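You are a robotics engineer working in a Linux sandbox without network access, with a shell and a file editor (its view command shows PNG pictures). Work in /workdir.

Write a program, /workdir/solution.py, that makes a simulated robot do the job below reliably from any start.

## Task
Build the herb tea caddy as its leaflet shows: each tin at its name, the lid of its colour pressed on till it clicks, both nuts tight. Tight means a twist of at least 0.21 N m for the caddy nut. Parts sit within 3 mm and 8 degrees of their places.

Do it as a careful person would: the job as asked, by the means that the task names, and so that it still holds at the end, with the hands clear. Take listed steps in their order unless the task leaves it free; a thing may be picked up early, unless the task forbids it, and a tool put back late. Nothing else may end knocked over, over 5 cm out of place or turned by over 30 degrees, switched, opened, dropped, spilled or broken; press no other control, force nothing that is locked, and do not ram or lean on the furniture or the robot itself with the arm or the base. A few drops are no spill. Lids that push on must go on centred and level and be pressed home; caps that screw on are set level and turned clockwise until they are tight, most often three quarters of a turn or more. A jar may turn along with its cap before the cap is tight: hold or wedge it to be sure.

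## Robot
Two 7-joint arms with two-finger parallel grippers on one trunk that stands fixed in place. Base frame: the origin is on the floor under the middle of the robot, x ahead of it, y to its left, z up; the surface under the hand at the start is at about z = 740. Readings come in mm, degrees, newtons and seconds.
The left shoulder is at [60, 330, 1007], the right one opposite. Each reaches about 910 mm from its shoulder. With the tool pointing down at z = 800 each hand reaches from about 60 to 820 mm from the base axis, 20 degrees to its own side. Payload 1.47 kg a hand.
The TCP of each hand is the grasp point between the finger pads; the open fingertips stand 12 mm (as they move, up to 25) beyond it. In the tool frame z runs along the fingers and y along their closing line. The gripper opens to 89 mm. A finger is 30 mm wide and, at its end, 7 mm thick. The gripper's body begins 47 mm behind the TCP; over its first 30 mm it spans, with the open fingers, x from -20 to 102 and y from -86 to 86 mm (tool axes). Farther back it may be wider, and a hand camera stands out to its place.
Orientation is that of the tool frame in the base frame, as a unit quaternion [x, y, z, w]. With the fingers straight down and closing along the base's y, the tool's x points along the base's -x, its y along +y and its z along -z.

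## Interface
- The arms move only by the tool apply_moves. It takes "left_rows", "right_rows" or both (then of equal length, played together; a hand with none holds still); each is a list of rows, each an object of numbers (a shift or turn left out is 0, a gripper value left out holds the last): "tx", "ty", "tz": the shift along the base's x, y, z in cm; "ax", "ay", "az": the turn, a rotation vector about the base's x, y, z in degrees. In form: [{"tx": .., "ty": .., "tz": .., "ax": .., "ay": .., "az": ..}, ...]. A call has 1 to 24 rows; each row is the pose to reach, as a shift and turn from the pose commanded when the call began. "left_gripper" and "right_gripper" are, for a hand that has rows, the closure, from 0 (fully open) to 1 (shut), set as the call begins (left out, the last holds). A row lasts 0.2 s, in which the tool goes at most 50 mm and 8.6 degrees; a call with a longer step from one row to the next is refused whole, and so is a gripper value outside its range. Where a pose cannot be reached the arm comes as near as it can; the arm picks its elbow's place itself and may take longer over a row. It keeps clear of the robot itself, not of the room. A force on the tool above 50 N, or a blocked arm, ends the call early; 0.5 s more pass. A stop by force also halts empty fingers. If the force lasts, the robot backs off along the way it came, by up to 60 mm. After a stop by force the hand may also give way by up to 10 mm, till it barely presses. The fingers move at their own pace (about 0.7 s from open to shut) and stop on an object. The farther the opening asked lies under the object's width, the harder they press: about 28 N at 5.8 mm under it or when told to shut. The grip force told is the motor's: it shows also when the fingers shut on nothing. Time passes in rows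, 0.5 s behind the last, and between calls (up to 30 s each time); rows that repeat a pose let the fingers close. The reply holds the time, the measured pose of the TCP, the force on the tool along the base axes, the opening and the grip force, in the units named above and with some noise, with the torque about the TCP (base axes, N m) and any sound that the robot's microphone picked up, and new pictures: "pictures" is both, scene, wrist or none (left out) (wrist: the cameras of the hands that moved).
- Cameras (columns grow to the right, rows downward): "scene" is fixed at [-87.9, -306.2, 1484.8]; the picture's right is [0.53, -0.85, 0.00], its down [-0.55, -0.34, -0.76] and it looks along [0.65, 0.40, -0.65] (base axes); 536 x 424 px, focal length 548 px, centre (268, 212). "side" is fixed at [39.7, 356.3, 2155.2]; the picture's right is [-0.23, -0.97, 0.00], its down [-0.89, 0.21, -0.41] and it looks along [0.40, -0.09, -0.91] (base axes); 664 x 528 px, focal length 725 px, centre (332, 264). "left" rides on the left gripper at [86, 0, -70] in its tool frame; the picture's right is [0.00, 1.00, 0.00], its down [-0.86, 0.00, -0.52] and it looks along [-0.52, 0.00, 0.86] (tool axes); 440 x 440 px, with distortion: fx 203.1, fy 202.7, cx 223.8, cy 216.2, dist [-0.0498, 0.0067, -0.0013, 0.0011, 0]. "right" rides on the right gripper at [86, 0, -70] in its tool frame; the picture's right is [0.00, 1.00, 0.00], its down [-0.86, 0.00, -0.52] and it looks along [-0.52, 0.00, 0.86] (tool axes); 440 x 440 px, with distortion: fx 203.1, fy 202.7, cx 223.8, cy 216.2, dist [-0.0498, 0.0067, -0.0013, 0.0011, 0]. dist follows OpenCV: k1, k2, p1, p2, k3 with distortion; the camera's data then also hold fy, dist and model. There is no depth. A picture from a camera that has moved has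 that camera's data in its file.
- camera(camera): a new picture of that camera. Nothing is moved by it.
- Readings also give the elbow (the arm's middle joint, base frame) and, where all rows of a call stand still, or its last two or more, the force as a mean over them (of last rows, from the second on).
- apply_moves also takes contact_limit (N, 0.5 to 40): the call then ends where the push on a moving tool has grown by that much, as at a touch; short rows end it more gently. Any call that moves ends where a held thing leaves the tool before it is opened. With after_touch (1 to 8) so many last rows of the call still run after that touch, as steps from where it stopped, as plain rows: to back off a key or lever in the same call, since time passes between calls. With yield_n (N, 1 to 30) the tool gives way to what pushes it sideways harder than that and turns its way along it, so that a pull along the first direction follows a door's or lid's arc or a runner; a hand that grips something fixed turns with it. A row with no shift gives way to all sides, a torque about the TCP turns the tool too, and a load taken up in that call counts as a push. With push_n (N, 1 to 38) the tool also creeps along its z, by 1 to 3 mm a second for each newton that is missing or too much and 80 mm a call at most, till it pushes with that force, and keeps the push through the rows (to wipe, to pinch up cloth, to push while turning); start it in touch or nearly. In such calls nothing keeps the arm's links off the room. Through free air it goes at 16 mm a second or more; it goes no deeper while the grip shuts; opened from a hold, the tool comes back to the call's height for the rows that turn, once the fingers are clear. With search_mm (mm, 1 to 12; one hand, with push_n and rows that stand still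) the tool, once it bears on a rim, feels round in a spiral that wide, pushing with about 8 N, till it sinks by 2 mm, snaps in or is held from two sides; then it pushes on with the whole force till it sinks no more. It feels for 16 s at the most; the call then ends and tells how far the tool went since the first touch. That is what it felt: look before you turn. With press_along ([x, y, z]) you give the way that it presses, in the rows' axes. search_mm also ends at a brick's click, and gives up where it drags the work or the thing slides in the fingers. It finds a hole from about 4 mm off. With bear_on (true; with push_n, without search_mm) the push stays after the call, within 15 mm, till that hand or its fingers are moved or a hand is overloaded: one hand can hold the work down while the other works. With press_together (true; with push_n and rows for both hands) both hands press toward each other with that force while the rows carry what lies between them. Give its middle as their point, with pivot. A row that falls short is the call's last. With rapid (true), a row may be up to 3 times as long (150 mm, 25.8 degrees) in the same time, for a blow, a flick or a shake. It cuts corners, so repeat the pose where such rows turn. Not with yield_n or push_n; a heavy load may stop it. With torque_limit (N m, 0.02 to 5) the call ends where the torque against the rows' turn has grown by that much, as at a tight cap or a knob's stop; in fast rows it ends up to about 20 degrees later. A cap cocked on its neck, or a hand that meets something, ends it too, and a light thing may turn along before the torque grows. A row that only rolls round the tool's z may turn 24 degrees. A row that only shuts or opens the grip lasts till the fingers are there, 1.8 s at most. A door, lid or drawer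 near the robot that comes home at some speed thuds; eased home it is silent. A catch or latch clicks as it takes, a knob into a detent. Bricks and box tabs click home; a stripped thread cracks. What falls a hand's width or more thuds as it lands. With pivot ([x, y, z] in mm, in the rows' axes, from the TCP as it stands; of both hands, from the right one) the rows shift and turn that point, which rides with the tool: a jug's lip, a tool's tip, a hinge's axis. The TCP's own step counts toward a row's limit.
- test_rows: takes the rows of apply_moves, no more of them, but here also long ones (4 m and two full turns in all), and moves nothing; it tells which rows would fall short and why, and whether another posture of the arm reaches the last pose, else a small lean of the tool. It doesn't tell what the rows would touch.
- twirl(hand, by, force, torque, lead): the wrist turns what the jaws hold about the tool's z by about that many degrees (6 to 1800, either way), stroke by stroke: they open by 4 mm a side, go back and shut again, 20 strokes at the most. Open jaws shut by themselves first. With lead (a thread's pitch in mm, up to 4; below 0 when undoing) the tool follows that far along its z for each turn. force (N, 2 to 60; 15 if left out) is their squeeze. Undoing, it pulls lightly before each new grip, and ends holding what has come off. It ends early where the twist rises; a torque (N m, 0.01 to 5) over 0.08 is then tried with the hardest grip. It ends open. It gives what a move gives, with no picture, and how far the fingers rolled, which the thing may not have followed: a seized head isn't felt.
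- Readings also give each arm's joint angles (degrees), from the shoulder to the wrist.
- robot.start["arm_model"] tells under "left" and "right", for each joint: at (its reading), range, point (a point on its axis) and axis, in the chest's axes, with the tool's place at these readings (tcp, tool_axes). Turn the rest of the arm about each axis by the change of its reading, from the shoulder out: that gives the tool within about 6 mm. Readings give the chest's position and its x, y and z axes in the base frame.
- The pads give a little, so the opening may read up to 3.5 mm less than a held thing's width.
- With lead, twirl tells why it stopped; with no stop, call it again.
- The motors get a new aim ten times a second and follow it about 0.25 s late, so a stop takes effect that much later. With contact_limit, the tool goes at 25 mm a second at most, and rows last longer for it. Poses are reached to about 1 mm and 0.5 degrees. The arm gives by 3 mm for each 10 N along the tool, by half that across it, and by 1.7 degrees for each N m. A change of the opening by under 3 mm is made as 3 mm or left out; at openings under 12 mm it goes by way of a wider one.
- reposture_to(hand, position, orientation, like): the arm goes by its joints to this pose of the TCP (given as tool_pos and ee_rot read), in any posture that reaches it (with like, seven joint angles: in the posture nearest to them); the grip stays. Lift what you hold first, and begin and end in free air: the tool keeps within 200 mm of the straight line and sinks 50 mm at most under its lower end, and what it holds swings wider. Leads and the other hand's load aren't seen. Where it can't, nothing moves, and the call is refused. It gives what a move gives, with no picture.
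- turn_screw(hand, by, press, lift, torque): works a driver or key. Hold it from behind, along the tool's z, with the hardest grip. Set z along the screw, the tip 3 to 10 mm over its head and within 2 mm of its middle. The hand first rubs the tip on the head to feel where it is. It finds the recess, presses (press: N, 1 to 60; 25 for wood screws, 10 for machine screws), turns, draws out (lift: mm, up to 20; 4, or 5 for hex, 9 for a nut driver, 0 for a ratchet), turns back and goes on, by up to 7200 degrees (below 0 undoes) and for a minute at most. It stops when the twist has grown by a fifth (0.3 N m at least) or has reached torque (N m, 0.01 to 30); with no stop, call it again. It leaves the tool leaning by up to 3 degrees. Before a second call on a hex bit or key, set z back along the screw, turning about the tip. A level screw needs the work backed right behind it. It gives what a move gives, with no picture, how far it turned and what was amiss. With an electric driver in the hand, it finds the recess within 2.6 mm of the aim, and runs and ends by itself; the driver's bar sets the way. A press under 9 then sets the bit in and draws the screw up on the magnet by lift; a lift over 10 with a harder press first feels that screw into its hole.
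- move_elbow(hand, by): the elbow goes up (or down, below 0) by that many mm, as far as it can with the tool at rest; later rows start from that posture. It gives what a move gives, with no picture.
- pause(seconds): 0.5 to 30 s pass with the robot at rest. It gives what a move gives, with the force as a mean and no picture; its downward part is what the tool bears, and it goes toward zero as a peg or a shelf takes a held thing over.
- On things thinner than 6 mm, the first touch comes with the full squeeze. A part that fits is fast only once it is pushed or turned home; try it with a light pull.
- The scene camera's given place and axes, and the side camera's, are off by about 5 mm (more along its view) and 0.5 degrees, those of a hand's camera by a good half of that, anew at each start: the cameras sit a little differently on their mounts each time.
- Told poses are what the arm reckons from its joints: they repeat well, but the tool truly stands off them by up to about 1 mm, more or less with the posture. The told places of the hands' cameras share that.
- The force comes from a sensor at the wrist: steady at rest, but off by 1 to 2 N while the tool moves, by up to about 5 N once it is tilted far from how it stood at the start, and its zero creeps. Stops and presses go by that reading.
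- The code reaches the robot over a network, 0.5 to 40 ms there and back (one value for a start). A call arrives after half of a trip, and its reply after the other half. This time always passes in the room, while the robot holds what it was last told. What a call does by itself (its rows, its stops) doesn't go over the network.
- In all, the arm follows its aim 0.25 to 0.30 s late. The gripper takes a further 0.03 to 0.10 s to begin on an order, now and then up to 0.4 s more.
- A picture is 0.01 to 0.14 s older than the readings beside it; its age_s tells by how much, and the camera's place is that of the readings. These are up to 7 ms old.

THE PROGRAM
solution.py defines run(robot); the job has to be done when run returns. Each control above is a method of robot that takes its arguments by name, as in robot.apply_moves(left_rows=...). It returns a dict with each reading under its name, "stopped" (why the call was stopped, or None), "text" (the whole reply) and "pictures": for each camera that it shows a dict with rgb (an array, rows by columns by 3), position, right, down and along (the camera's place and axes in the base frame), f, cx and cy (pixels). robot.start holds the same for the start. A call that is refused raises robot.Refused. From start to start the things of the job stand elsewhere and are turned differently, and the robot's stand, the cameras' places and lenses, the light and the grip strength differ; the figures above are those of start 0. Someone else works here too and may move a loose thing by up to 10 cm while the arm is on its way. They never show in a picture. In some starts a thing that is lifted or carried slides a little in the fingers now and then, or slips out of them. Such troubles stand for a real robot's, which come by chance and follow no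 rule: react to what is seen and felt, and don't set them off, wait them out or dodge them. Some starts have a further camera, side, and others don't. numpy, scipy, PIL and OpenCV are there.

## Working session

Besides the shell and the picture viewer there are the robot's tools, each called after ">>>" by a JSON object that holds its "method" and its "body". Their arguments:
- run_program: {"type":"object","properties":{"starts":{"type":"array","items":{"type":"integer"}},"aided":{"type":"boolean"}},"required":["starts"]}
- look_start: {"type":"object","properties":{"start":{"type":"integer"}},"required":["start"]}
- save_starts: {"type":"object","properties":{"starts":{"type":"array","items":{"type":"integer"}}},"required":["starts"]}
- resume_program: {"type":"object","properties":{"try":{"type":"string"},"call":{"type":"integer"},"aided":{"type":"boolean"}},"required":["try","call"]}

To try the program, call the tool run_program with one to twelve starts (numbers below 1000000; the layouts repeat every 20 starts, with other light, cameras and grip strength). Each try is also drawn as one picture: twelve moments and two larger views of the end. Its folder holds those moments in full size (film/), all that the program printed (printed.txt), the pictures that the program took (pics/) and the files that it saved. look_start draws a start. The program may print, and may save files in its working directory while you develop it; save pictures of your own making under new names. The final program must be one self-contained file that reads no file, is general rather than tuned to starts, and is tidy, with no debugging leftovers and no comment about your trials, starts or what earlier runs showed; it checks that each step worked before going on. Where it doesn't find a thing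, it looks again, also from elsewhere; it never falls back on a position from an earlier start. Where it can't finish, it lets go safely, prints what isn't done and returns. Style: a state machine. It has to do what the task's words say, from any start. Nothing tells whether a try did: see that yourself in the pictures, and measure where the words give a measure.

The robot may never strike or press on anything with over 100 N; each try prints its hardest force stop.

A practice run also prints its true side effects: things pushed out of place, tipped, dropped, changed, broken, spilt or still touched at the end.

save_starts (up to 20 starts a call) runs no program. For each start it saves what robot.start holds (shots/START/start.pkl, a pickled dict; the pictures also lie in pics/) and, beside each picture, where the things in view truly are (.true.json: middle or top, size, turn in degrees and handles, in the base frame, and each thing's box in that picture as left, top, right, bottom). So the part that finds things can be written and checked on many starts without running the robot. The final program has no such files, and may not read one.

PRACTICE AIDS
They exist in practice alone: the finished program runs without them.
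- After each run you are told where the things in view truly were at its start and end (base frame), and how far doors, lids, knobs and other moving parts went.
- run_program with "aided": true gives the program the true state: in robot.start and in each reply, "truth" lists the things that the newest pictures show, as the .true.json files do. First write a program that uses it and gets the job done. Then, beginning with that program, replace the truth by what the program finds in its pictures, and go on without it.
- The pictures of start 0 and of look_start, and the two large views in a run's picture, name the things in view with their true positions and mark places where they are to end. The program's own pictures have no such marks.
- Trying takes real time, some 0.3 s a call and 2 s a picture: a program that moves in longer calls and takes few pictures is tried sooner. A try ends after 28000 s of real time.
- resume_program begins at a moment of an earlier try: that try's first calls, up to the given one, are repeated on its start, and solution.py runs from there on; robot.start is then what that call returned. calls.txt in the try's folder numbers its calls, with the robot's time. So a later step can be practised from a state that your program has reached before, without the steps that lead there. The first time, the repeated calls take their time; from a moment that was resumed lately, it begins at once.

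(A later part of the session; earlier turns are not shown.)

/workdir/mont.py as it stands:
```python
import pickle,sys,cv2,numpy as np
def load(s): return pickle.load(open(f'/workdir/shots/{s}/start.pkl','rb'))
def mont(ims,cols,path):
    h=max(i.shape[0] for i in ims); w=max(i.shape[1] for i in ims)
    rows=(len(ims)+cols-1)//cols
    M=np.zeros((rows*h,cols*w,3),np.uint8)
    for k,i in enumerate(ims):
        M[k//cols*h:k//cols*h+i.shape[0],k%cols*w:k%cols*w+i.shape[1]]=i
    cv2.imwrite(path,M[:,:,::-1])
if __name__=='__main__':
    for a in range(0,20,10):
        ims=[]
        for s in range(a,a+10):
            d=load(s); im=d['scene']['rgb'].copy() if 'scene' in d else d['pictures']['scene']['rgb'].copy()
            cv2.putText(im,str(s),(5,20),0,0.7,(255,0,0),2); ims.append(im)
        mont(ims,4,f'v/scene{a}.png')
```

```bash
cd /workdir && cat src/p6_job.py
```

```text
# ---------------------------------------------------------------- the job

# Where the cameras stand for a look over the table, as the left arm takes them; mirrored for the right.
LOOKOUTS = {"left": ((500, 570, 1080), (660, 580, 1110), (540, 420, 1100), (640, 280, 1130),
                     (480, 230, 1080), (560, 80, 1110)),
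            "right": ((470, -10, 1080), (660, -30, 1130), (560, -140, 1080), (680, -230, 1110),
                      (470, -280, 1080))}
MOST_TROUBLES = 8
HARDEST_PRESS = 45.0
TIGHT = 0.3
MOST_STROKES = 60


def axis_offset(yielded, middle):
    """Where a nut's axis lies from the tool's middle pose, given how the hand has yielded after a stroke."""
    before, after = (middle.turned(spin(s * STROKE)).x[:2] for s in (1, -1))
    offset = np.linalg.solve(np.eye(2) - np.outer(after, before), yielded[:2])
    return np.append(offset, 0) / max(1.0, norm(offset) / 2)


class Job:
    """The state machine. Each state does one step, checks it and returns the next state."""

    def __init__(self, robot):
        self.link = Link(robot)
        self.left, self.right = Arm(self.link, "left"), Arm(self.link, "right")
        self.scene = Scene()
        self.planner = Planner(self.scene, self.left, self.right)
        self.arm, self.part, self.plan = self.left, self.scene.parts[0], None
        self.turn, self.middle = 0, None
        self.surveyed = self.inspected = False
        self.last_seen = None
        self.visits = collections.Counter()

    def run(self, state):
        while state:
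            self.visits[self.part, state.__name__] += 1
            try:
                if state == self.pick and self.visits[self.part, "pick"] > MOST_TROUBLES + 3:
                    raise Trouble("it has been taken up too often")
                state = state()
            except Trouble as trouble:
                print(f"{self.part.name}: {trouble}")
                self.part.troubles += 1
                if self.part.troubles > MOST_TROUBLES + 2:
                    break
                state = self.recover if self.part.troubles <= MOST_TROUBLES else self.give_up
        missing = [part.name for part in self.scene.parts if not part.done]
        print("Not done: " + ", ".join(missing) if missing else "The caddy is built.")

    # ------------------------------------------------------------ moves and looks that states share

    def travel(self, goal, gap=None):
        arm = self.arm
        arm.play(self.scene.route(arm, goal, max(arm.gap, gap or 0)), gap, free=True)
        if arm.pose.apart(goal) > 3:
            arm.move(goal)

    def park(self):
        self.travel(self.arm.posed(np.array([300.0, 520.0 * self.arm.side, 1060.0]), -UP, 180))

    def use(self, arm):
        if arm is not self.arm:
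            self.park()
            self.arm = arm

    def look_at(self, point, height, twist):
        """A view from about that height, with the tool pointing at the point."""
        arm = self.arm
        for lean in range(0, 41, 8):
            way = arm.leaning(point, lean)
            tool = arm.posed(point - way * height, way, twist)
            if arm.slack(tool) > 0:
                break
        self.travel(arm.drawn_in(tool), None if arm.held else FULL_GAP)
        return arm.look()

    def look_over_table(self, shift=(0, 0, 0)):
        views = {}
        for arm in (self.right, self.left):
            self.use(arm)
            for lens in np.add(LOOKOUTS[arm.name], shift):
                tool = arm.posed(lens, arm.leaning(lens, 31), 180)
                self.travel(arm.drawn_in(tool.shifted(-tool.R @ arm.camera.mount.p)), FULL_GAP)
                views.setdefault(arm, []).append(arm.look())
            if not self.surveyed:
                arm.camera.take_balance([view.rgb for view in views[arm]])
        return views[self.right] + views[self.left]

    def follow_box(self, view):
        """Keep track of the box. Tells whether it was still about where it had been."""
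        scene = self.scene
        if scene.track_box([view]):
            return True
        print("The box is not where it was.")
        centre = scene.box.pose.p
        seats = [part for part in scene.parts if part.seat]
        for height in (230, 300):
            views = [self.look_at(centre, height, twist) for twist in (80, 180, 280)]
            for part in seats:
                part.pose = None
            found = scene.find(scene.box, views, (centre[:2] - 300, centre[:2] + 300))
            scene.carry_along()
            if found and scene.track_box(views):
                return False
        raise Trouble("the box is not to be seen")

    def off_centre(self, part):
        """Whether it is worth while to slide this tin or lid toward the middle of its cell."""
        return norm((part.seat.p - part.place.p) * LEVEL) > 1.9 and self.visits[part, "centre"] < 3

    def goal(self):
        """The tool's pose with the held part in its place."""
        target = self.plan.spot or self.scene.target(self.part).turned(spin(self.turn))
        return target @ self.arm.hold.inverse()

    def sight(self, view):
        """Correct the loose part's pose by a new view. Tells whether it shows there."""
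        part, scene = self.part, self.scene
        if len(part.views) > 2:
            may_lean = part.handling in (TIN, LID) and part.tilt < 45
            scene.refit(part, part.views + [view], LOOSE if may_lean else RESTING)
        before = part.pose
        if not scene.refit(part, [view], SLIDING, [before.shifted(spin(a)[:, 0] * 7) for a in range(0, 360, 60)]):
            return False
        part.views = part.views + [view] if part.views and norm(part.pose.p - before.p) < 3 else []
        return True

    def let_go(self, gap, back):
        arm = self.arm
        arm.held = None
        arm.grip(gap)
        arm.withdraw(-arm.pose.z, back)

    def take_seat(self):
        part = self.part
        seat = self.scene.box.pose.inverse() @ part.pose
        part.seat = Pose(seat.p, spin(heading(seat.x))).at_height(part.place.p[2])
        self.scene.carry_along()

    def fingertips_over(self, top):
        """Bring the shut fingers over this point. Gives the tool's pose with their tips on it."""
        arm = self.arm
        tool = Pose(top + UP * tip_length(0), downward(heading(-arm.pose.x)))
        arm.move(tool.shifted(UP * 25), 0)
        arm.grip(0)
        return tool

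    def straddle(self):
        """Bring the open fingers round a round part that sits in the box. Gives the tool's pose."""
        arm, part = self.arm, self.part
        grip = top_grip(part, 0)
        turn = self.planner.setting(arm, part, grip.inverse(), part.pose, ANY_SPIN)[1]
        if turn is None:
            raise Trouble("there is no room for the fingers")
        self.travel((part.pose.turned(spin(turn)) @ grip).shifted(UP * 40), part.shape.width + part.handling.release)
        if not self.follow_box(arm.look()):
            raise Trouble("the box has been moved")
        tool = part.pose.turned(spin(turn)) @ grip
        arm.move(tool.shifted(UP * 30))
        if arm.feel(tool, 4, 4):
            raise Trouble("the fingers met something on the way down")
        return tool

    def feel_round(self, goal):
        """Bear down on the edge that has caught the part, and go round in a spiral. Tells whether it sank."""
        arm, (reach, turn, push) = self.arm, self.part.handling.wiggle
        sunk = arm.pose.p[2] - 2.5
        arm.bear_down([goal] * 2, push)
        if self.part.handling is NUT:
            if arm.pose.p[2] > sunk:
                arm.bear_down([arm.aim] * 2, 8, search_mm=reach)
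            return arm.pose.p[2] < sunk
        for steps in np.arange(1, 43).reshape(-1, 7):
            if arm.pose.p[2] > sunk:
                arm.bear_down([goal.turned(spin(turn * (k / 42) ** 0.5 * math.sin(0.6 * k)))
                               .shifted(spin(52 * k)[:, 0] * reach * (k / 42) ** 0.7) for k in steps], push)
        return arm.pose.p[2] < sunk

    # ------------------------------------------------------------ states

    def survey(self):
        """Find all things, and find out how the cameras sit on the hands."""
        scene = self.scene
        views = self.look_over_table((0, 15 * self.part.troubles, 10 * self.part.troubles))
        if not scene.find(scene.box, views):
            raise Trouble("the box is not to be seen")
        scene.find(scene.leaflet, views, BACK_AREA)
        close = [self.look_at(scene.box.pose.p, 125, twist) for twist in (180, 290, 60)]
        own = [view for view in views if view.camera is self.left.camera] + close
        for reaches in ((8, 6, 4, 3), FINE, FINE):
            fit([scene.box], own, [], STANDING, reaches, camera=self.left.camera)
        lids = [lid for lid in scene.of_kind(LID) if scene.find(lid, views)]
        for reaches in (COARSE, FINE):
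            fit([scene.box] + lids, views + close, [], LOOSE, reaches, camera=self.right.camera)
        fit([scene.box], own, [], STANDING)
        scene.find(scene.leaflet, views, BACK_AREA)
        for lid in lids:
            lid.pose = None
        for thing in scene.of_kind(LID) + scene.of_kind(TIN, HANDLE, LONG_DIVIDER, CROSS_DIVIDER, NUT) + scene.mats:
            scene.find(thing, views + close)
        scene.stands = [Thing("stands", stands_shape(part.shape.solids[0].half[0]), part.pose)
                        for part in scene.of_kind(LONG_DIVIDER, CROSS_DIVIDER) if part.pose]
        self.surveyed = True
        return self.choose

    def choose(self):
        """Take up the leaflet's next part."""
        left_over = [part for part in self.scene.parts if not part.done]
        if not left_over:
            return self.finish
        self.part = left_over[0]
        if not self.planner.box_in_reach(self.scene.box.pose):
            return self.fetch_box
        if self.part.handling is HANDLE and not self.inspected:
            return self.inspect
        if self.part.handling is NUT and self.part.seat:
            return self.regain
        return self.locate if self.part.pose else self.search

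    def fetch_box(self):
        """Slide the box within reach by its nearer lug."""
        self.use(self.left)
        scene, arm = self.scene, self.arm
        grips = [Pose((s * 121, 0, tip_length(35) - 12), downward(yaw)) for s in SIGNS for yaw in (0, 180)]
        goal = self.planner.box_shift()
        grip = min(grips, key=lambda g: strain(arm, scene.box.pose @ g) + strain(arm, goal @ g))
        self.travel((scene.box.pose @ grip).shifted(UP * APPROACH), 60)
        if self.follow_box(arm.look()):
            tool = scene.box.pose @ grip
            if arm.feel(tool, 4, 4):
                raise Trouble("the fingers met something at the box")
            arm.grip(0)
            if abs(arm.gap - 35) > 5:
                raise Trouble("the fingers missed the box")
            arm.feel(goal @ grip, 25, 4)
            scene.box.pose = scene.box.pose.turned(spin(heading(arm.pose.x) - heading(tool.x)), tool.p)
            scene.box.pose = scene.box.pose.shifted((arm.pose.p - tool.p) * LEVEL)
            scene.carry_along()
            arm.grip(60)
            arm.withdraw(UP, APPROACH)
            self.follow_box(self.look_at(scene.box.pose.p, 125, arm.twist(arm.pose)))
        if not self.planner.box_in_reach(scene.box.pose):
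            raise Trouble("the box is still out of reach")
        return self.choose

    def search(self):
        """Look for the part round where it last was, then all over the table."""
        scene, part = self.scene, self.part
        if part.pose:
            self.last_seen = part.middle
        part.pose = part.seat = None
        if self.last_seen is not None:
            centre = self.last_seen * LEVEL + UP * (TABLE + 20)
            self.use(min((self.left, self.right), key=lambda arm: norm(centre - arm.shoulder)))
            views = [self.look_at(centre, 220, twist) for twist in (70, 180, 290)]
            scene.track_box(views)
            if scene.find(part, views, (centre[:2] - 230, centre[:2] + 230)):
                return self.locate
        self.last_seen = None
        if scene.find(part, self.look_over_table((0, -20 * part.troubles, 10 * part.troubles))):
            return self.locate
        raise Trouble("it is not to be seen")

    def locate(self):
        """Look at the part from close by and settle how to take it."""
        part = self.part
        for _ in range(3):
            self.plan = plan = self.planner.plan(part)
            self.use(plan.arm)
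            before = part.pose
            tool = before @ plan.grip
            if part.tilt > 4 and len(part.views) > 3:
                twist = 180 + wrap(self.arm.twist(tool) - 90, 200)
                part.views = part.views + [self.look_at(part.middle, 120, twist)]
            self.travel(tool.shifted(-tool.z * APPROACH), plan.gap)
            if not self.sight(self.arm.look()):
                return self.search
            tool = part.pose @ plan.grip
            if part.pose.apart(before) < 5 and self.arm.reaches(tool):
                return self.pick
        return self.pick

    def pick(self):
        """Go down round the part, look once more, shut the fingers and lift."""
        arm, part, plan = self.arm, self.part, self.plan
        tool = part.pose @ plan.grip
        arm.play([tool.shifted(-tool.z * back) for back in (APPROACH, 55, 40, 40)], free=True)
        if arm.feel(tool, 4, 4) and arm.feel(tool, 4) and norm(arm.pose.p - tool.p) > 2:
            part.shunned.append(tool)
            raise Trouble("the fingers met something on the way down")
        if not self.sight(arm.look()):
            raise Trouble("it is not between the fingers")
        tool = part.pose @ plan.grip
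        if norm(tool.p - arm.pose.p) > 1.5:
            arm.feel(Pose(tool.p, arm.aim.R), 4)
        hold = centred(part, arm.pose.inverse() @ part.pose)
        arm.grip(0)
        if abs(arm.gap - part.shape.width) > 3:
            part.shunned.append(tool)
            raise Trouble(f"the fingers shut to {arm.gap:.0f} mm")
        arm.held, arm.hold, part.seat, part.views = part, hold, None, []
        arm.withdraw(UP, APPROACH)
        return self.aim

    def aim(self):
        """Hold the part over its place and measure how it sits in the fingers."""
        arm, part, scene = self.arm, self.part, self.scene
        hover = UP * (APPROACH if self.plan.spot else part.handling.hover)
        for _ in range(4):
            if not self.plan.spot:
                self.turn = self.planner.setting(arm, part, arm.hold, scene.target(part), part.handling.spins)[1]
                if self.turn is None:
                    return self.set_aside
            goal = self.goal()
            self.travel(goal.shifted(hover))
            view = arm.look()
            slid = [part.pose.shifted(-UP * d) for d in (3, 6, 9) if part.shape.round]
            scene.refit(part, [view], part.handling.held, slid, view.tool.R, enough=1.0)
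            arm.hold = view.tool.inverse() @ part.pose
            if not self.plan.spot:
                if not self.follow_box(view):
                    continue
                if part.tin and scene.refit(part.tin, [view], SLIDING):
                    part.tin.seat = scene.box.pose.inverse() @ part.tin.pose
            if self.goal().apart(goal) < 5:
                return self.set_down if self.plan.spot else self.insert
        raise Trouble("it does not come to rest over its place")

    def set_aside(self):
        """Choose a spot for a part that sits too badly in the fingers to be put in."""
        self.plan.spot = self.planner.spot(self.arm, self.part, self.arm.hold, UPRIGHT)[1]
        if not self.plan.spot:
            raise Trouble("there is no room to set it down")
        return self.aim

    def set_down(self):
        """Set the part on its spot and let go."""
        arm, part, goal = self.arm, self.part, self.goal()
        arm.move(goal.shifted(UP * 25))
        for _ in range(3):
            if not arm.feel(goal.shifted(-UP * 12), 3) or arm.pose.p[2] < goal.p[2] + 5:
                break
        else:
            raise Trouble("something is in the way on the spot")
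        self.let_go(self.plan.gap, APPROACH)
        part.pose = self.plan.spot
        return self.locate if self.sight(arm.look()) else self.search

    def insert(self):
        """Lower the part into its place, feeling round where it bears on an edge."""
        arm, way, goal = self.arm, self.part.handling, self.goal()
        arm.play([goal.shifted(UP * (way.hover - down)) for down in (0, 6, 12, 12)], free=True)
        for _ in range(5):
            arm.feel(goal.shifted(-UP * 4), way.touch, 2.0)
            if arm.pose.p[2] < goal.p[2] + way.short:
                return self.start_nut if way is NUT else self.release
            if not self.feel_round(goal):
                break
            goal = arm.pose.at_height(goal.p[2])
        raise Trouble("it does not go in")

    def release(self):
        """Let go of the part in its place."""
        part = self.part
        self.take_seat()
        divider = part.handling in (LONG_DIVIDER, CROSS_DIVIDER)
        self.let_go(part.shape.width + part.handling.release, 35 if divider else APPROACH)
        return self.tamp if divider else self.verify

    def tamp(self):
        """Push the divider down till it is flush with the rim."""
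        arm, part = self.arm, self.part
        tool = self.fingertips_over(part.pose.p)
        for limit in (4, 8, 15):
            arm.feel(tool.shifted(-UP * 8), limit)
            proud = arm.pose.p[2] - tool.p[2]
            if proud < 2:
                arm.withdraw(UP, APPROACH - 10)
                return self.verify
        part.pose = part.pose.shifted(UP * proud)
        raise Trouble("it does not go down")

    def verify(self):
        """See that the part sits in its place."""
        scene, part = self.scene, self.part
        self.arm.grip(FULL_GAP)
        views = [self.arm.look()]
        if not (self.follow_box(views[0]) and scene.refit(part, views, SEATED)):
            views = [self.look_at(part.pose.p, 100, twist) for twist in (100, 260)]
            if not (self.follow_box(views[-1]) and scene.refit(part, views, SEATED)):
                raise Trouble("it does not show in its place")
        part.seat, part.views = scene.box.pose.inverse() @ part.pose, []
        if norm((part.pose.p - scene.target(part).p) * LEVEL) > (5 if part.handling is TIN else 2.5):
            raise Trouble("it sits off its place")
        if part.tin:
            return self.press
        if part.handling is TIN and self.off_centre(part):
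            return self.centre
        part.done = True
        return self.choose

    def centre(self):
        """Take a tin that stands off the middle of its cell by its top or its lid, and slide it there."""
        arm, part = self.arm, self.part
        tool = self.straddle()
        arm.grip(0)
        arm.feel(tool.shifted((self.scene.box.pose.out(part.place.p) - part.pose.p) * LEVEL), 3, 1.0)
        for moved in filter(None, (part, part.tin)):
            moved.seat = moved.place.at_height(moved.seat.p[2])
        self.scene.carry_along()
        self.let_go(part.shape.width + part.handling.release, APPROACH)
        return self.inspect if part.tin else self.verify

    def press(self):
        """Press the lid home with the shut fingertips."""
        arm, lid = self.arm, self.part
        tool = self.fingertips_over(self.scene.target(lid).p)
        arm.feel(tool.shifted(-UP * 6), 4)
        if abs(arm.pose.p[2] - tool.p[2]) > 3:
            raise Trouble("it does not lie level on its tin")
        snapped = False
        while not snapped and arm.load[2] < HARDEST_PRESS - 2 and arm.pose.p[2] > tool.p[2] - 5:
            arm.play([arm.aim.shifted(-UP * min(2.5, (HARDEST_PRESS - arm.load[2]) / 4))] * 2)
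            snapped = "snap" in self.link.reply["text"]
        arm.move(tool.shifted(UP * 40))
        if not snapped:
            raise Trouble("it does not click")
        lid.seat = lid.seat.at_height(lid.place.p[2] + LID_HOME - LID_SET)
        lid.done = True
        return self.choose

    def inspect(self):
        """Before the handle covers them, see that all tins stand in the middle of their cells."""
        self.use(self.left)
        scene = self.scene
        views = [self.look_at(scene.box.pose.p, 150, twist) for twist in (100, 260)]
        if not self.follow_box(views[-1]):
            return self.choose
        scene.track_box(views)
        for lid in scene.of_kind(LID):
            if scene.refit(lid, views, SEATED):
                lid.seat = scene.box.pose.inverse() @ lid.pose
        for self.part in filter(self.off_centre, scene.of_kind(LID)):
            return self.centre
        self.inspected = True
        return self.choose

    def start_nut(self):
        """Catch the thread by a first turn under a light push."""
        arm, nut = self.arm, self.part
        start = arm.aim
        tool = Pose(nut.pose.p, downward(heading(-start.x)))
        self.take_seat()
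        arm.held = None
        arm.bear_down([start.turned(spin(a), tool.p) for a in np.linspace(0, -STROKE, 7)], 4)
        self.middle = tool.at_height((nut.pose @ top_grip(nut, 0)).p[2])
        return self.tighten

    def regain(self):
        """Go back to a nut that already sits on its stud."""
        self.use(self.left)
        self.middle = self.straddle()
        return self.tighten

    def tighten(self):
        """Screw the nut down in short strokes that keep the fingers clear of the handle."""
        arm, nut = self.arm, self.part

        def sweep(last, dip, gap, **options):
            first = wrap(heading(arm.aim.x) - heading(self.middle.x))
            turns = np.linspace(first, last, 1 + math.ceil(abs(last - first) / 19 + 0.01))
            poses = [self.middle.turned(spin(a)).shifted(-UP * dip) for a in turns]
            return arm.play([arm.aim] + poses, gap, **options)

        for _ in range(MOST_STROKES):
            sweep(STROKE, 0, nut.shape.width + nut.handling.release, free=True)
            unloaded = arm.reading("wrist_torque")[2]
            stopped = sweep(-STROKE, 1.0, 0, torque_limit=TIGHT)
            if arm.gap < nut.shape.width - 3:
                nut.seat = None
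                raise Trouble("it is not on its stud")
            if arm.gap > nut.shape.width + 3:
                raise Trouble("the fingers meet the handle")
            if stopped or arm.reading("wrist_torque")[2] - unloaded > 0.15:
                sweep(STROKE / 2, 0, nut.shape.width + nut.handling.release, free=True)
                if arm.wrench(TIGHT):
                    return self.release
            else:
                self.middle = self.middle.shifted(0.4 * axis_offset(arm.pose.p - arm.aim.p, self.middle))
        raise Trouble("it does not get tight")

    def recover(self):
        """Get the hand clear after a trouble and go back to a state that looks afresh."""
        arm, part = self.arm, self.part
        if not self.surveyed:
            return self.survey
        if arm.held and abs(arm.gap - part.shape.width) < 4:
            arm.move(arm.drawn_in(arm.aim.shifted(UP * max(0, TABLE + 90 - part.bottom))))
            return self.aim
        dropped, arm.held = arm.held, None
        if arm.reading("finger_force") > 12:
            arm.grip(min(FULL_GAP, arm.gap + 8))
        back = max(0, TABLE + 100 - hand(arm.pose, arm.gap).bottom)
        arm.move(arm.drawn_in(arm.aim.shifted(-arm.pose.z * back)))
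        if not (part.done or part.handling is NUT):
            part.seat = None
        return self.search if dropped or not part.pose else self.choose

    def give_up(self):
        """Put down what the hand holds and leave."""
        arm = self.arm
        if arm.held:
            places, rooms = self.planner.free_ground(arm.held, 25)
            near = np.linalg.norm((places - arm.shoulder) * LEVEL, axis=1) < 660
            shift = places[np.argmax(rooms - 1000 * ~near)] - arm.held.middle * LEVEL - UP * arm.held.bottom
            tool = arm.pose.shifted(shift)
            self.travel(tool.shifted(UP * APPROACH))
            arm.feel(tool.shifted(-UP * 15), 4)
        self.let_go(min(FULL_GAP, arm.gap + 12), APPROACH)
        return self.finish

    def finish(self):
        self.park()


def run(robot):
    job = Job(robot)
    job.run(job.survey)
```

```bash
cd /workdir && cat build.py dev/shim.py dev/res.py dev/sub.py lg; ls; ls dev
```

```text
import os,sys,glob,re
src=''.join(open(f).read() for f in sorted(glob.glob('/workdir/src/p[0-9]_*.py')))
if len(sys.argv)>1 and sys.argv[1]=='final':
    open('/workdir/solution.py','w').write(src)
else:
    states=re.findall(r'\n    def (\w+)\(self\):',src[src.index('-- states\n'):])
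    stop=sys.argv[1] if len(sys.argv)>1 else None
    open('/workdir/solution.py','w').write(src+f'\nSTOP_AFTER={stop!r}\nSTATES={states!r}\nORACLE={int(os.environ.get("ORACLE",0))}\nEXTRA={int(os.environ.get("EXTRA",0))}\nONLY={os.environ.get("ONLY","")!r}\n'+open('/workdir/dev/shim.py').read())
compile(open('/workdir/solution.py').read(),'s','exec'); print(len(src.split('\n')),'lines')


# ================= development shim =================
import pickle, time, traceback
np.set_printoptions(suppress=True, precision=1, linewidth=200)
DEV = dict(calls=0, pics=0, log=[], job=None, t0=time.process_time())
def ps(P):
    return '[%.1f %.1f %.1f|%.1f/%.1f]' % (*P.p, heading(P.x), min(angle(P.z, UP), angle(P.z, -UP)))
_ask = Link.ask
def ask(self, control, **a):
    DEV['calls'] += 1
    r = _ask(self, control, **a)
    if control == 'camera':
        DEV['pics'] += 1; DEV['truth'] = r.get('truth')
        if DEV['pics'] == 1: print('TRUTH', str(DEV['truth'])[:300], list(r))
        return r
    if 'left_tool_pos' in r:
        n = a.get('hand') or ('left' if 'left_rows' in a else 'right')
        extra = [l for l in r['text'].split('\n') if not l.startswith(('clock', 'left_', 'right_', 'chest', 'left j', 'right j'))]
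        extra = '|'.join(extra).replace("the force on the tool changed by as much as was asked; the commanded pose now lies on the row's line, as far along as the tool got", 'TOUCH')
        P = Pose(r[n + '_tool_pos'], Rotation.from_quat(r[n + '_ee_rot']).as_matrix())
        opts = {k: (round(v, 2) if isinstance(v, float) else v) for k, v in a.items() if not k.endswith('_rows') and k != 'press_along'}
        print('      #%d %s n%d %s -> %s F%s T%.2f g%.1f/%.0f %s' % (DEV['calls'], n[0], len(a.get(n + '_rows', ())), opts or '', ps(P), r[n + '_force'], r[n + '_wrist_torque'][2], r[n + '_finger_gap'], r[n + '_finger_force'], extra[:260]))
    return r
Link.ask = ask
_look = Arm.look
def look(self):
    v = _look(self); v.index = DEV['pics']; v.gap = self.gap
    DEV['log'].append(dict(kind='view', index=v.index, call=DEV['calls'], arm=self.name, tool=(v.tool.p, v.tool.R), gap=self.gap, truth=DEV['truth'], held=self.held and (self.held.name, self.hold.p, self.hold.R), state=DEV.get('states', [0])[-1], rgb=cv2.imencode('.png', v.rgb)[1]))
    return v
Arm.look = look
def snap(tag):
    j = DEV['job']; sc = j.scene
    T = [(t.name, t.pose.p, t.pose.R) for t in (sc.box, sc.leaflet, *sc.parts, *sc.mats) if t.pose]
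    cams = {a.name: dict(mount=(a.camera.mount.p, a.camera.mount.R), focal=a.camera.focal, centre=a.camera.centre, dist=a.camera.dist, balance=a.camera.balance) for a in (j.left, j.right)}
    DEV['log'].append(dict(kind='snap', tag=tag, pics=DEV['pics'], call=DEV['calls'], things=T, cams=cams, part=j.part.name))
_refit = Scene.refit
def refit(self, thing, views, slack, starts=(), axes=np.eye(3), enough=SURE):
    before = thing.pose
    DEV['log'].append(dict(kind='refit', name=thing.name, before=(before.p, before.R), views=[v.index for v in views], slack=slack, axes=axes))
    ok = _refit(self, thing, views, slack, starts, axes, enough)
    e, c = evidence(thing, views[-1:], self.others(thing))
    print('    refit %s v%d(%d) %s e%.2f c%.2f d%s r%s -> %s' % (thing.name, views[-1].index, len(views), 'ok' if ok else 'FAIL', e, c, (thing.pose.p - before.p) @ axes, rotvec(thing.pose.R @ before.R.T) @ axes, ps(thing.pose)))
    snap('refit ' + thing.name)
    return oracle(thing, before, ok, views[-1], self.others(thing))
NAMES = {'herb caddy box': 'box', 'chamomile tin': 'yellow tin', 'mint tin': 'green tin', 'horchata tin': 'pink tin', 'aniseed tin': 'blue tin', 'guayusa tin': 'purple tin', 'verbena tin': 'orange tin', 'caddy handle': 'handle'}
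def entries(t):
    if isinstance(t, dict):
        return [t] if 'centre' in t else [e for v in t.values() for e in entries(v)]
    return [e for v in t for e in entries(v)] if isinstance(t, (list, tuple)) else []
def oracle(thing, before, ok, view, others):
    n = thing.name.replace('first ', '').replace('second ', '')
    E = [e for e in entries(DEV.get('truth')) if NAMES.get(e['name'], e['name'].replace('tin lid', 'lid')) == n]
    if not E: return ok
    q = min(E, key=lambda e: norm(e['centre'] - thing.middle)); c = np.array(q['centre'], float)
    if n == 'box':
        DEV['bias'] = (thing.pose.p - c - UP * 15) if ok and norm(thing.pose.p - c - UP * 15) < 4 else DEV.get('bias', 0)
        print('        true box d%s yaw%.1f' % (thing.pose.p - c - UP * 15, wrap(heading(thing.pose.x) - q['yaw'], 180))); return ok
    d = thing.middle - c; dt = min(thing.tilt, 180 - thing.tilt) - q['tilt']
    dy = 0 if thing.shape.round else wrap(heading(thing.pose.x) - q['yaw'], 180)
    bad = not ok or norm(d * LEVEL) > 3.2 or abs(d[2]) > 3 or abs(dt) > 4
    print('        true %s d%s tilt%.0f(%d) yaw%.1f %s' % (n, d, dt, q['tilt'], dy, 'MISS' if bad else ''))
    if not (ORACLE and bad) or q['tilt'] > 40 or norm(thing.at(before).middle - c) > 15: return ok
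    DEV.setdefault('miss', []).append('%s/%s' % (n, DEV['states'][-1][0]))
    flat = swing(before.z, UP) @ before.R; flat = flat if thing.shape.round else spin(-wrap(heading(flat[:, 0]) - q['yaw'], 180)) @ flat
    held = DEV['job'].arm.held is thing
    axes = [view.tool.y * s for s in SIGNS] if held else [spin(a)[:, 0] for a in range(0, 360, 15)]
    P = [Pose(c + R[:, 2] * thing.shape.height / 2, R) for R in (rot(a * q['tilt']) @ flat for a in axes)]
    thing.pose = max(P, key=lambda p: merit(thing.at(p), [view], others))
    return True
_grip = Arm.grip
def grip(self, gap):
    state = DEV.get('states', [[0]])[-1][0]
    if EXTRA and state in ('release', 'set_down') and gap > 0: self.look()
    _grip(self, gap)
    if EXTRA and state == 'pick' and gap == 0: self.look()
Arm.grip = grip
Scene.refit = refit
_find = Scene.find
def find(self, thing, views, area=AREA):
    t = time.process_time(); ok = _find(self, thing, views, area)
    print('    find %s %s' % (thing.name, 'e%.2f c%.2f ' % evidence(thing, views, self.others(thing)) + ps(thing.pose) if ok else 'NONE'), '%.0fs' % (time.process_time() - t))
    return ok
Scene.find = find
_plan = Planner.plan
def plan(self, part):
    t = time.process_time(); p = _plan(self, part); tool = part.pose @ p.grip
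    print('    plan %s %s tool %s tw%.0f slack%.0f pitch%.0f gap%.0f spot %s %.1fs' % (part.name, p.arm.name, ps(tool), p.arm.twist(tool), p.arm.slack(tool), angle(p.grip.z, -UP), p.gap, p.spot and ps(p.spot), time.process_time() - t))
    return p
Planner.plan = plan
class Stop(BaseException): pass
def wrap_state(name):
    f = getattr(Job, name)
    def g(self):
        print('  %s: %s  (call %d, pic %d, clock %.0f, cpu %.0f)' % (name.upper(), self.part.name, DEV['calls'], DEV['pics'], self.link.reply['clock'], time.process_time() - DEV['t0']))
        DEV.setdefault('states', []).append((name, self.part.name))
        if name == 'choose' and STOP_AFTER and (STOP_AFTER == 'survey' or any(p.done and p.name == STOP_AFTER for p in self.scene.parts)): raise Stop
        try:
            return f(self)
        except (ArithmeticError, AttributeError, TypeError, ValueError, LookupError) as e:
            print(traceback.format_exc()); DEV.setdefault('troubles', []).append(traceback.format_exc()[-200:]); raise Trouble('BUG')
        except Trouble as e:
            print('  !!TROUBLE', e); DEV.setdefault('troubles', []).append('%s/%s: %s' % (self.part.name, name, str(e)[:70])); raise
        finally:
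            snap(name)
    g.__name__ = name
    setattr(Job, name, g)
if ORACLE:
    MOST_TROUBLES = 4
    _finish = Job.finish
    def finish(self):
        if self.part.done: return _finish(self)
        DEV.setdefault('skipped', []).append(self.part.name)
        for p in self.scene.parts:
            if p is self.part or p.tin is self.part: p.done, p.seat = True, None
        self.inspected = True
        return self.choose
    Job.finish = finish
for _n in STATES: wrap_state(_n)
_init = Job.__init__
def init(self, robot):
    _init(self, robot); DEV['job'] = self
    if ONLY:
        self.inspected = 'lid' not in ONLY
        for p in self.scene.parts: p.done = not any(w in p.name for w in ONLY.split(','))
Job.__init__ = init
_run = run
def run(robot):
    try:
        _run(robot)
    except Stop:
        pass
    except Exception:
        print(traceback.format_exc()); DEV.setdefault('troubles', []).append(traceback.format_exc()[-400:])
    pickle.dump(DEV['log'], open('log.pkl', 'wb'))
    j = DEV['job']
    for a in (j.left, j.right):
        print('mount', a.name, a.camera.mount.p)
    print(' ' * 2600)
    print('rss %d MB' % (__import__('resource').getrusage(0).ru_maxrss / 1024))
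    print('SUMMARY calls %d pics %d clock %.0f cpu %.0f searches %d; skipped %s; miss %s; not done %s; troubles %s' % (DEV['calls'], DEV['pics'], j.link.reply['clock'], time.process_time() - DEV['t0'], sum(s[0] == 'search' for s in DEV['states']), DEV.get('skipped'), DEV.get('miss'), [p.name for p in j.scene.parts if not p.done][:3], DEV.get('troubles')))
# res.py RUN CALL EXP.py : solution.py that restores the job's state at that call and runs exp(job)
import sys,os,glob,pickle,base64,subprocess
run,call,exp=sys.argv[1],int(sys.argv[2]),sys.argv[3]
L=pickle.load(open(glob.glob(f'/workdir/runs/{run}*')[0]+'/log.pkl','rb'))
S=[e for e in L if e['kind']=='snap' and e['call']<=call+int(os.environ.get('AHEAD',1))][-1]
V=[e for e in L if e['kind']=='view' and e['call']<=call+1][-1]
first=[e for e in L if e['kind']=='snap' and e['tag']=='survey'][0]
subprocess.run([sys.executable,'/workdir/build.py'])
blob=base64.b64encode(pickle.dumps((S,V['held'],V['arm'],first['things']))).decode()
open('/workdir/solution.py','a').write(f'''
import base64
def _run(robot):
    S, held, armname, first = pickle.loads(base64.b64decode({blob!r}))
    job = Job(robot); sc = job.scene; mats = list(sc.mats); job.surveyed = True
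    job.arm = job.left if armname == 'left' else job.right
    for a in (job.left, job.right):
        c = S['cams'][a.name]; a.camera.mount, a.camera.balance = Pose(*c['mount']), c['balance']
    named = {{t.name: t for t in (sc.box, sc.leaflet, *sc.parts)}}
    for n, p, R in S['things']: (mats.pop(0) if n == 'mat' else named[n]).pose = Pose(p, R)
    sc.stands = [Thing("stands", stands_shape(named[n].shape.solids[0].half[0]), Pose(p, R)) for n, p, R in first if 'divider' in n]
    job.part = named[S['part']]
    for p in sc.parts[:sc.parts.index(job.part)]:
        p.done = True
        seat = sc.box.pose.inverse() @ p.pose
        p.seat = seat if norm(seat.p - p.place.p) < 12 else None
    if held and job.arm.reading('finger_force') > 12:
        job.arm.held, job.arm.hold = named[held[0]], Pose(held[1], held[2]); job.plan = Plan(job.arm, job.arm.hold.inverse(), job.arm.gap + 20, 0)
        job.arm.held.pose = job.arm.pose @ job.arm.hold
    DEV['states'] = [('resume', job.part.name)]
    exp(job)
'''+open(exp).read())
compile(open('/workdir/solution.py').read(),'s','exec')
def sub(f,a,b):
    f=[g for g in __import__('glob').glob('/workdir/src/p*.py')+['/workdir/dev/shim.py'] if f in g][0]
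    s=open(f).read(); assert s.count(a)==1,(f,s.count(a),a); open(f,'w').write(s.replace(a,b))
#!/bin/bash
# lg RUN PATTERN [N] [occurrence]
f=$(ls -d /workdir/runs/$1*|head -1)/printed.txt
grep -v '^ *$' $f | sed -e "s/'contact_limit': /cl/; s/'[a-z]*_gripper': /gr/; s/stopped in row/row/; s/(left hand): //; s/(right hand): //; s/^ *//; s/(call.*clock/(t/; s/, cpu.*)/)/" | cut -c1-${W:-200} | awk -v p="$2" -v k=${4:-1} '$0~p{c++} c>=k' | head -${3:-40}
build.py
cal0.pkl
dev
geo.py
lg
mont.py
pics
runs
sh.py
shots
solution.py
src
start0
truth.pkl
v
all1.pkl
all10.pkl
all13.pkl
all16.pkl
all18.pkl
all19.pkl
all2.pkl
all3.pkl
all5.pkl
all6.pkl
all8.pkl
all9.pkl
e1.py
e10.py
e11.py
e2.py
e3.py
e4.py
e5.py
e6.py
e7.py
e8.py
e9.py
fing.py
found1.pkl
found10.pkl
found13.pkl
found16.pkl
found18.pkl
found19.pkl
found2.pkl
found3.pkl
found5.pkl
found6.pkl
found8.pkl
found9.pkl
h1.py
h2.py
h3.py
inhand.py
ins.py
m1.py
m2.py
m3.py
m4.py
m5.py
m6.py
m7.py
m8.py
n1.py
n2.py
off.py
pairs.py
raw.py
res.py
shim.py
show.py
src_022
sub.py
t1.py
t2.py
t3.py
times.py
x1.py
x2.py
x3.py
x4.py
xarm.py
xlib.py
```

```bash
cd /workdir && ls runs | tail -80 | tr '\n' ' '; echo; for d in runs/*; do f=$d/printed.txt; [ -f $f ] || continue; n=$(grep -c -i 'TROUBLE.*\(left the\|left t\|slip\|no longer\|lost\)' $f); [ $n -gt 0 ] && echo "$d: $n: $(grep -i 'TROUBLE.*\(left the\|slip\|no longer\|lost\)' $f | grep -v SUMMARY | cut -c1-110 | tr '\n' ';')"; done
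```

```text
002_start0 003_start0 004_start0 005_start0 006_start0 007_start0 008_start0 009_start0 010_start0 011_start0 012_start0 013_start0 014_start0 015_start0 016_start1 017_start10 017_start13 017_start16 017_start18 017_start19 017_start2 017_start3 017_start5 017_start6 017_start8 017_start9 018_start0 019_start21 019_start22 019_start23 019_start24 019_start25 019_start26 019_start27 019_start28 019_start29 019_start30 020_start0 021_start0 021_start31 021_start33 021_start34 021_start35 022_start40 022_start42 022_start44 022_start45 022_start46 022_start49 022_start51 022_start53 022_start54 022_start57 023_start54 024_start54 025_start54 026_start60 026_start74 027_start74 028_start74 029_start60 029_start62 029_start69 029_start74 
runs/021_start0: 4:   !!TROUBLE the first cross divider left the fingers;  !!TROUBLE the pink tin left the fingers;  !!TROUBLE the green tin left the fingers;
runs/021_start34: 2:   !!TROUBLE the long divider left the fingers;
runs/022_start42: 3:   !!TROUBLE the first nut left the fingers;  !!TROUBLE the first nut left the fingers;
runs/022_start44: 2:   !!TROUBLE the fingers lost it;  !!TROUBLE the second nut left the fingers;
runs/022_start49: 3:   !!TROUBLE the fingers lost it;  !!TROUBLE the second nut left the fingers;
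runs/022_start54: 2:   !!TROUBLE the blue tin left the fingers;
runs/022_start57: 2:   !!TROUBLE the blue lid left the fingers;
runs/029_start60: 2:   !!TROUBLE the long divider left the fingers;
runs/029_start62: 2:   !!TROUBLE the purple tin left the fingers;
runs/029_start74: 3:   !!TROUBLE the long divider left the fingers;  !!TROUBLE the blue lid left the fingers;
```

```bash
cd /workdir && cat dev/off.py dev/show.py; ls runs/029*; cat runs/029*60*/calls.txt | head -5
```

```text
import pickle,sys,time,glob,numpy as np
sys.path.insert(0,'/workdir')
from mont import mont
for f in sorted(glob.glob('/workdir/src/p[1-5]_*.py')): exec(compile(open(f).read(),f,'exec'))
np.set_printoptions(suppress=True,precision=1,linewidth=170)
TRUTH=pickle.load(open('/workdir/truth.pkl','rb'))
NAMES={'herb caddy box':'box','long divider':'long divider','cross divider':'cross divider','chamomile tin':'yellow tin','mint tin':'green tin','horchata tin':'pink tin','aniseed tin':'blue tin','guayusa tin':'purple tin','verbena tin':'orange tin','caddy handle':'handle'}
def myname(n): return NAMES.get(n,n.replace('tin lid','lid'))
def loadviews(run):
    S=pickle.load(open(f'/workdir/runs/{run}/shots.pkl','rb')); cams={}; V=[]
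    for p in S:
        if 'tool' not in p: continue
        T=Pose(*p['tool'])
        if p['cam'] not in cams: cams[p['cam']]=Camera(p,T); cams[p['cam']].take_balance([q['rgb'] for q in S if q['cam']==p['cam']]); cams[p['cam']].name=p['cam']
        v=View(cams[p['cam']],p,p['gap']); v.tag=p['tag']; V.append(v)
    return V,cams
def overlay(v,things,sc=2,others=None,fingers=False):
    im=cv2.resize(v.rgb,None,fx=sc,fy=sc,interpolation=cv2.INTER_CUBIC)
    for t in things:
        m=visible_marks(t,v,[o for o in (things if others is None else others) if o is not t])
        for u in (v.project(m[:,:3])+.5)*sc-.5: cv2.circle(im,(int(u[0]*16),int(u[1]*16)),14,(255,0,0),-1,cv2.LINE_AA,4)
    if fingers:
        c=cv2.resize(v.open_pixels([]),None,fx=sc,fy=sc); im[(c>.3)&(c<.7)]=(0,255,255)
    return im
def shape_of(n):
    k=n.split()
    if k[-1]=='lid': return lid_shape(k[0])
    if k[-1]=='tin': return tin_shape(k[0])
    return dict(box=box_shape,leaflet=leaflet_shape,handle=handle_shape,nut=nut_shape,long=lambda:divider_shape(89.5,(-30,30)),cross=lambda:divider_shape(59.5,()),mat=lambda:mat_shape(160,139))[k[0]]()
def found(s): return [Thing(n,shape_of(n),Pose(p,R)) for n,p,R in pickle.load(open(f'/workdir/dev/found{s}.pkl','rb'))]
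def survey(s): return loadviews(glob.glob(f'/workdir/runs/01[67]_start{s}')[0].split('/')[-1])
def crop(v,things,p,size=300,sc=4,others=None):
    u=v.project(np.array([p],float))[0]; M=np.array([[sc,0,size/2-sc*u[0]],[0,sc,size/2-sc*u[1]]])
    im=cv2.warpAffine(v.rgb,M,(size,size),flags=cv2.INTER_CUBIC)
    for t in things:
        m=visible_marks(t,v,[o for o in (things if others is None else others) if o is not t])
        for w in v.project(m[:,:3])@M[:,:2].T+M[:,2]: cv2.circle(im,(int(w[0]*16),int(w[1]*16)),16,(255,0,0),-1,cv2.LINE_AA,4)
    return im
class Log:
    def __init__(s,run):
        run=glob.glob(f'/workdir/runs/{run}*')[0]; s.run=run; s.start=int(run.split('start')[-1])
        s.L=pickle.load(open(run+'/log.pkl','rb')); s.snaps=[e for e in s.L if e['kind']=='snap']; s.refits=[e for e in s.L if e['kind']=='refit']
        s.cams={}
        st=pickle.load(open('/workdir/shots/0/start.pkl','rb'))
        for n,c in s.snaps[-1]['cams'].items():
            cam=Camera(dict(st['pictures'][n],f=c['focal'][0],fy=c['focal'][1],cx=c['centre'][0],cy=c['centre'][1],dist=c['dist']),Pose())
            cam.mount,cam.balance,cam.name=Pose(*c['mount']),c['balance'],n; s.cams[n]=cam
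        s.raw={e['index']:e for e in s.L if e['kind']=='view'}; s.V={}
    def view(s,i):
        if i not in s.V:
            e=s.raw[i]; cam=s.cams[e['arm']]; P=Pose(*e['tool'])
            if 'offset' in e: P=P@Pose(e['offset']).inverse()@Pose(s.snaps[-1]['cams'][e['arm']]['offset'])
            s.V[i]=View(cam,cv2.imdecode(e['rgb'],1),P,gripper_solids(e["gap"])[:9]); s.V[i].index=i; s.V[i].gap=e['gap']; s.V[i].truth=e.get('truth')
        return s.V[i]
    def survey(s):
        n=[e for e in s.snaps if e['tag']=='survey'][0]['pics']
        return [s.view(i) for i in sorted(s.raw) if i<=n]
    def scene(s,pic=None,tag=None,last=True):
        E=[e for e in s.snaps if (pic is None or e['pics']==pic) and (tag is None or e['tag']==tag)]
        e=E[-1 if last else 0]; sc=Scene(); mats=list(sc.mats)
        for n,p,R in e['things']:
            t=mats.pop(0) if n=='mat' else [t for t in (sc.box,sc.leaflet,*sc.parts) if t.name==n][0]
            t.pose=Pose(p,R)
        return sc
def ps(P): return '[%.1f %.1f %.1f|%.0f/%.0f]' % (*P.p, heading(P.x), min(angle(P.z, UP), angle(P.z, -UP))) if P else None
def true_of(v,name,near):
    n=name.replace('first ','').replace('second ',''); E=[e for e in (v['truth'] if isinstance(v,dict) else v.truth) or [] if myname(e['name'])==n]
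    return min(E,key=lambda e:norm(e['centre']-near)) if E else None
R22=['022_start%d'%s for s in (42,45,49,53,54,57)]
# show.py RUN 46 47:name ...   overlay of the last snapshot at each view, beside the plain picture
exec(open('/workdir/dev/off.py').read())
import os
L=Log(sys.argv[1]); ims=[]; S=int(os.environ.get('S',330)); Z=float(os.environ.get('Z',2.2))
for a in sys.argv[2:]:
    i=int(a.split(':')[0]); v=L.view(i)
    E=[e for e in L.snaps if e['pics']==i and e['tag'].startswith('refit')] or [e for e in L.snaps if e['pics']>=i][:1]
    sc=L.scene(pic=E[-1]['pics'],tag=E[-1]['tag']); T=sc.others()
    name=a.split(':')[1].replace('_',' ') if ':' in a else L.raw[i]['state'][1]
    t=[t for t in T if t.name==name]; c=t[0].pose.p-t[0].pose.z*min(12,t[0].shape.height/2) if t else v.tool.p
    im=crop(v,T,c,S,Z); cv2.putText(im,str(i),(4,16),0,0.55,(255,255,0),2)
    ims+= [im] if os.environ.get('NOPLAIN') else [im,crop(v,[],c,S,Z)]
mont(ims,min(len(ims),int(os.environ.get('C',4))),'/tmp/a.png')
runs/029_start60:
calls.txt
film
film.png
log.pkl
pics
printed.txt
solution.py

runs/029_start62:
calls.txt
film
film.png
log.pkl
pics
printed.txt
solution.py

runs/029_start69:
calls.txt
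film
film.png
log.pkl
pics
printed.txt
solution.py

runs/029_start74:
calls.txt
film
film.png
log.pkl
pics
printed.txt
solution.py
1 5.0 s apply_moves
2 7.7 s apply_moves
3 12.7 s apply_moves
4 12.7 s camera
5 14.4 s apply_moves
```

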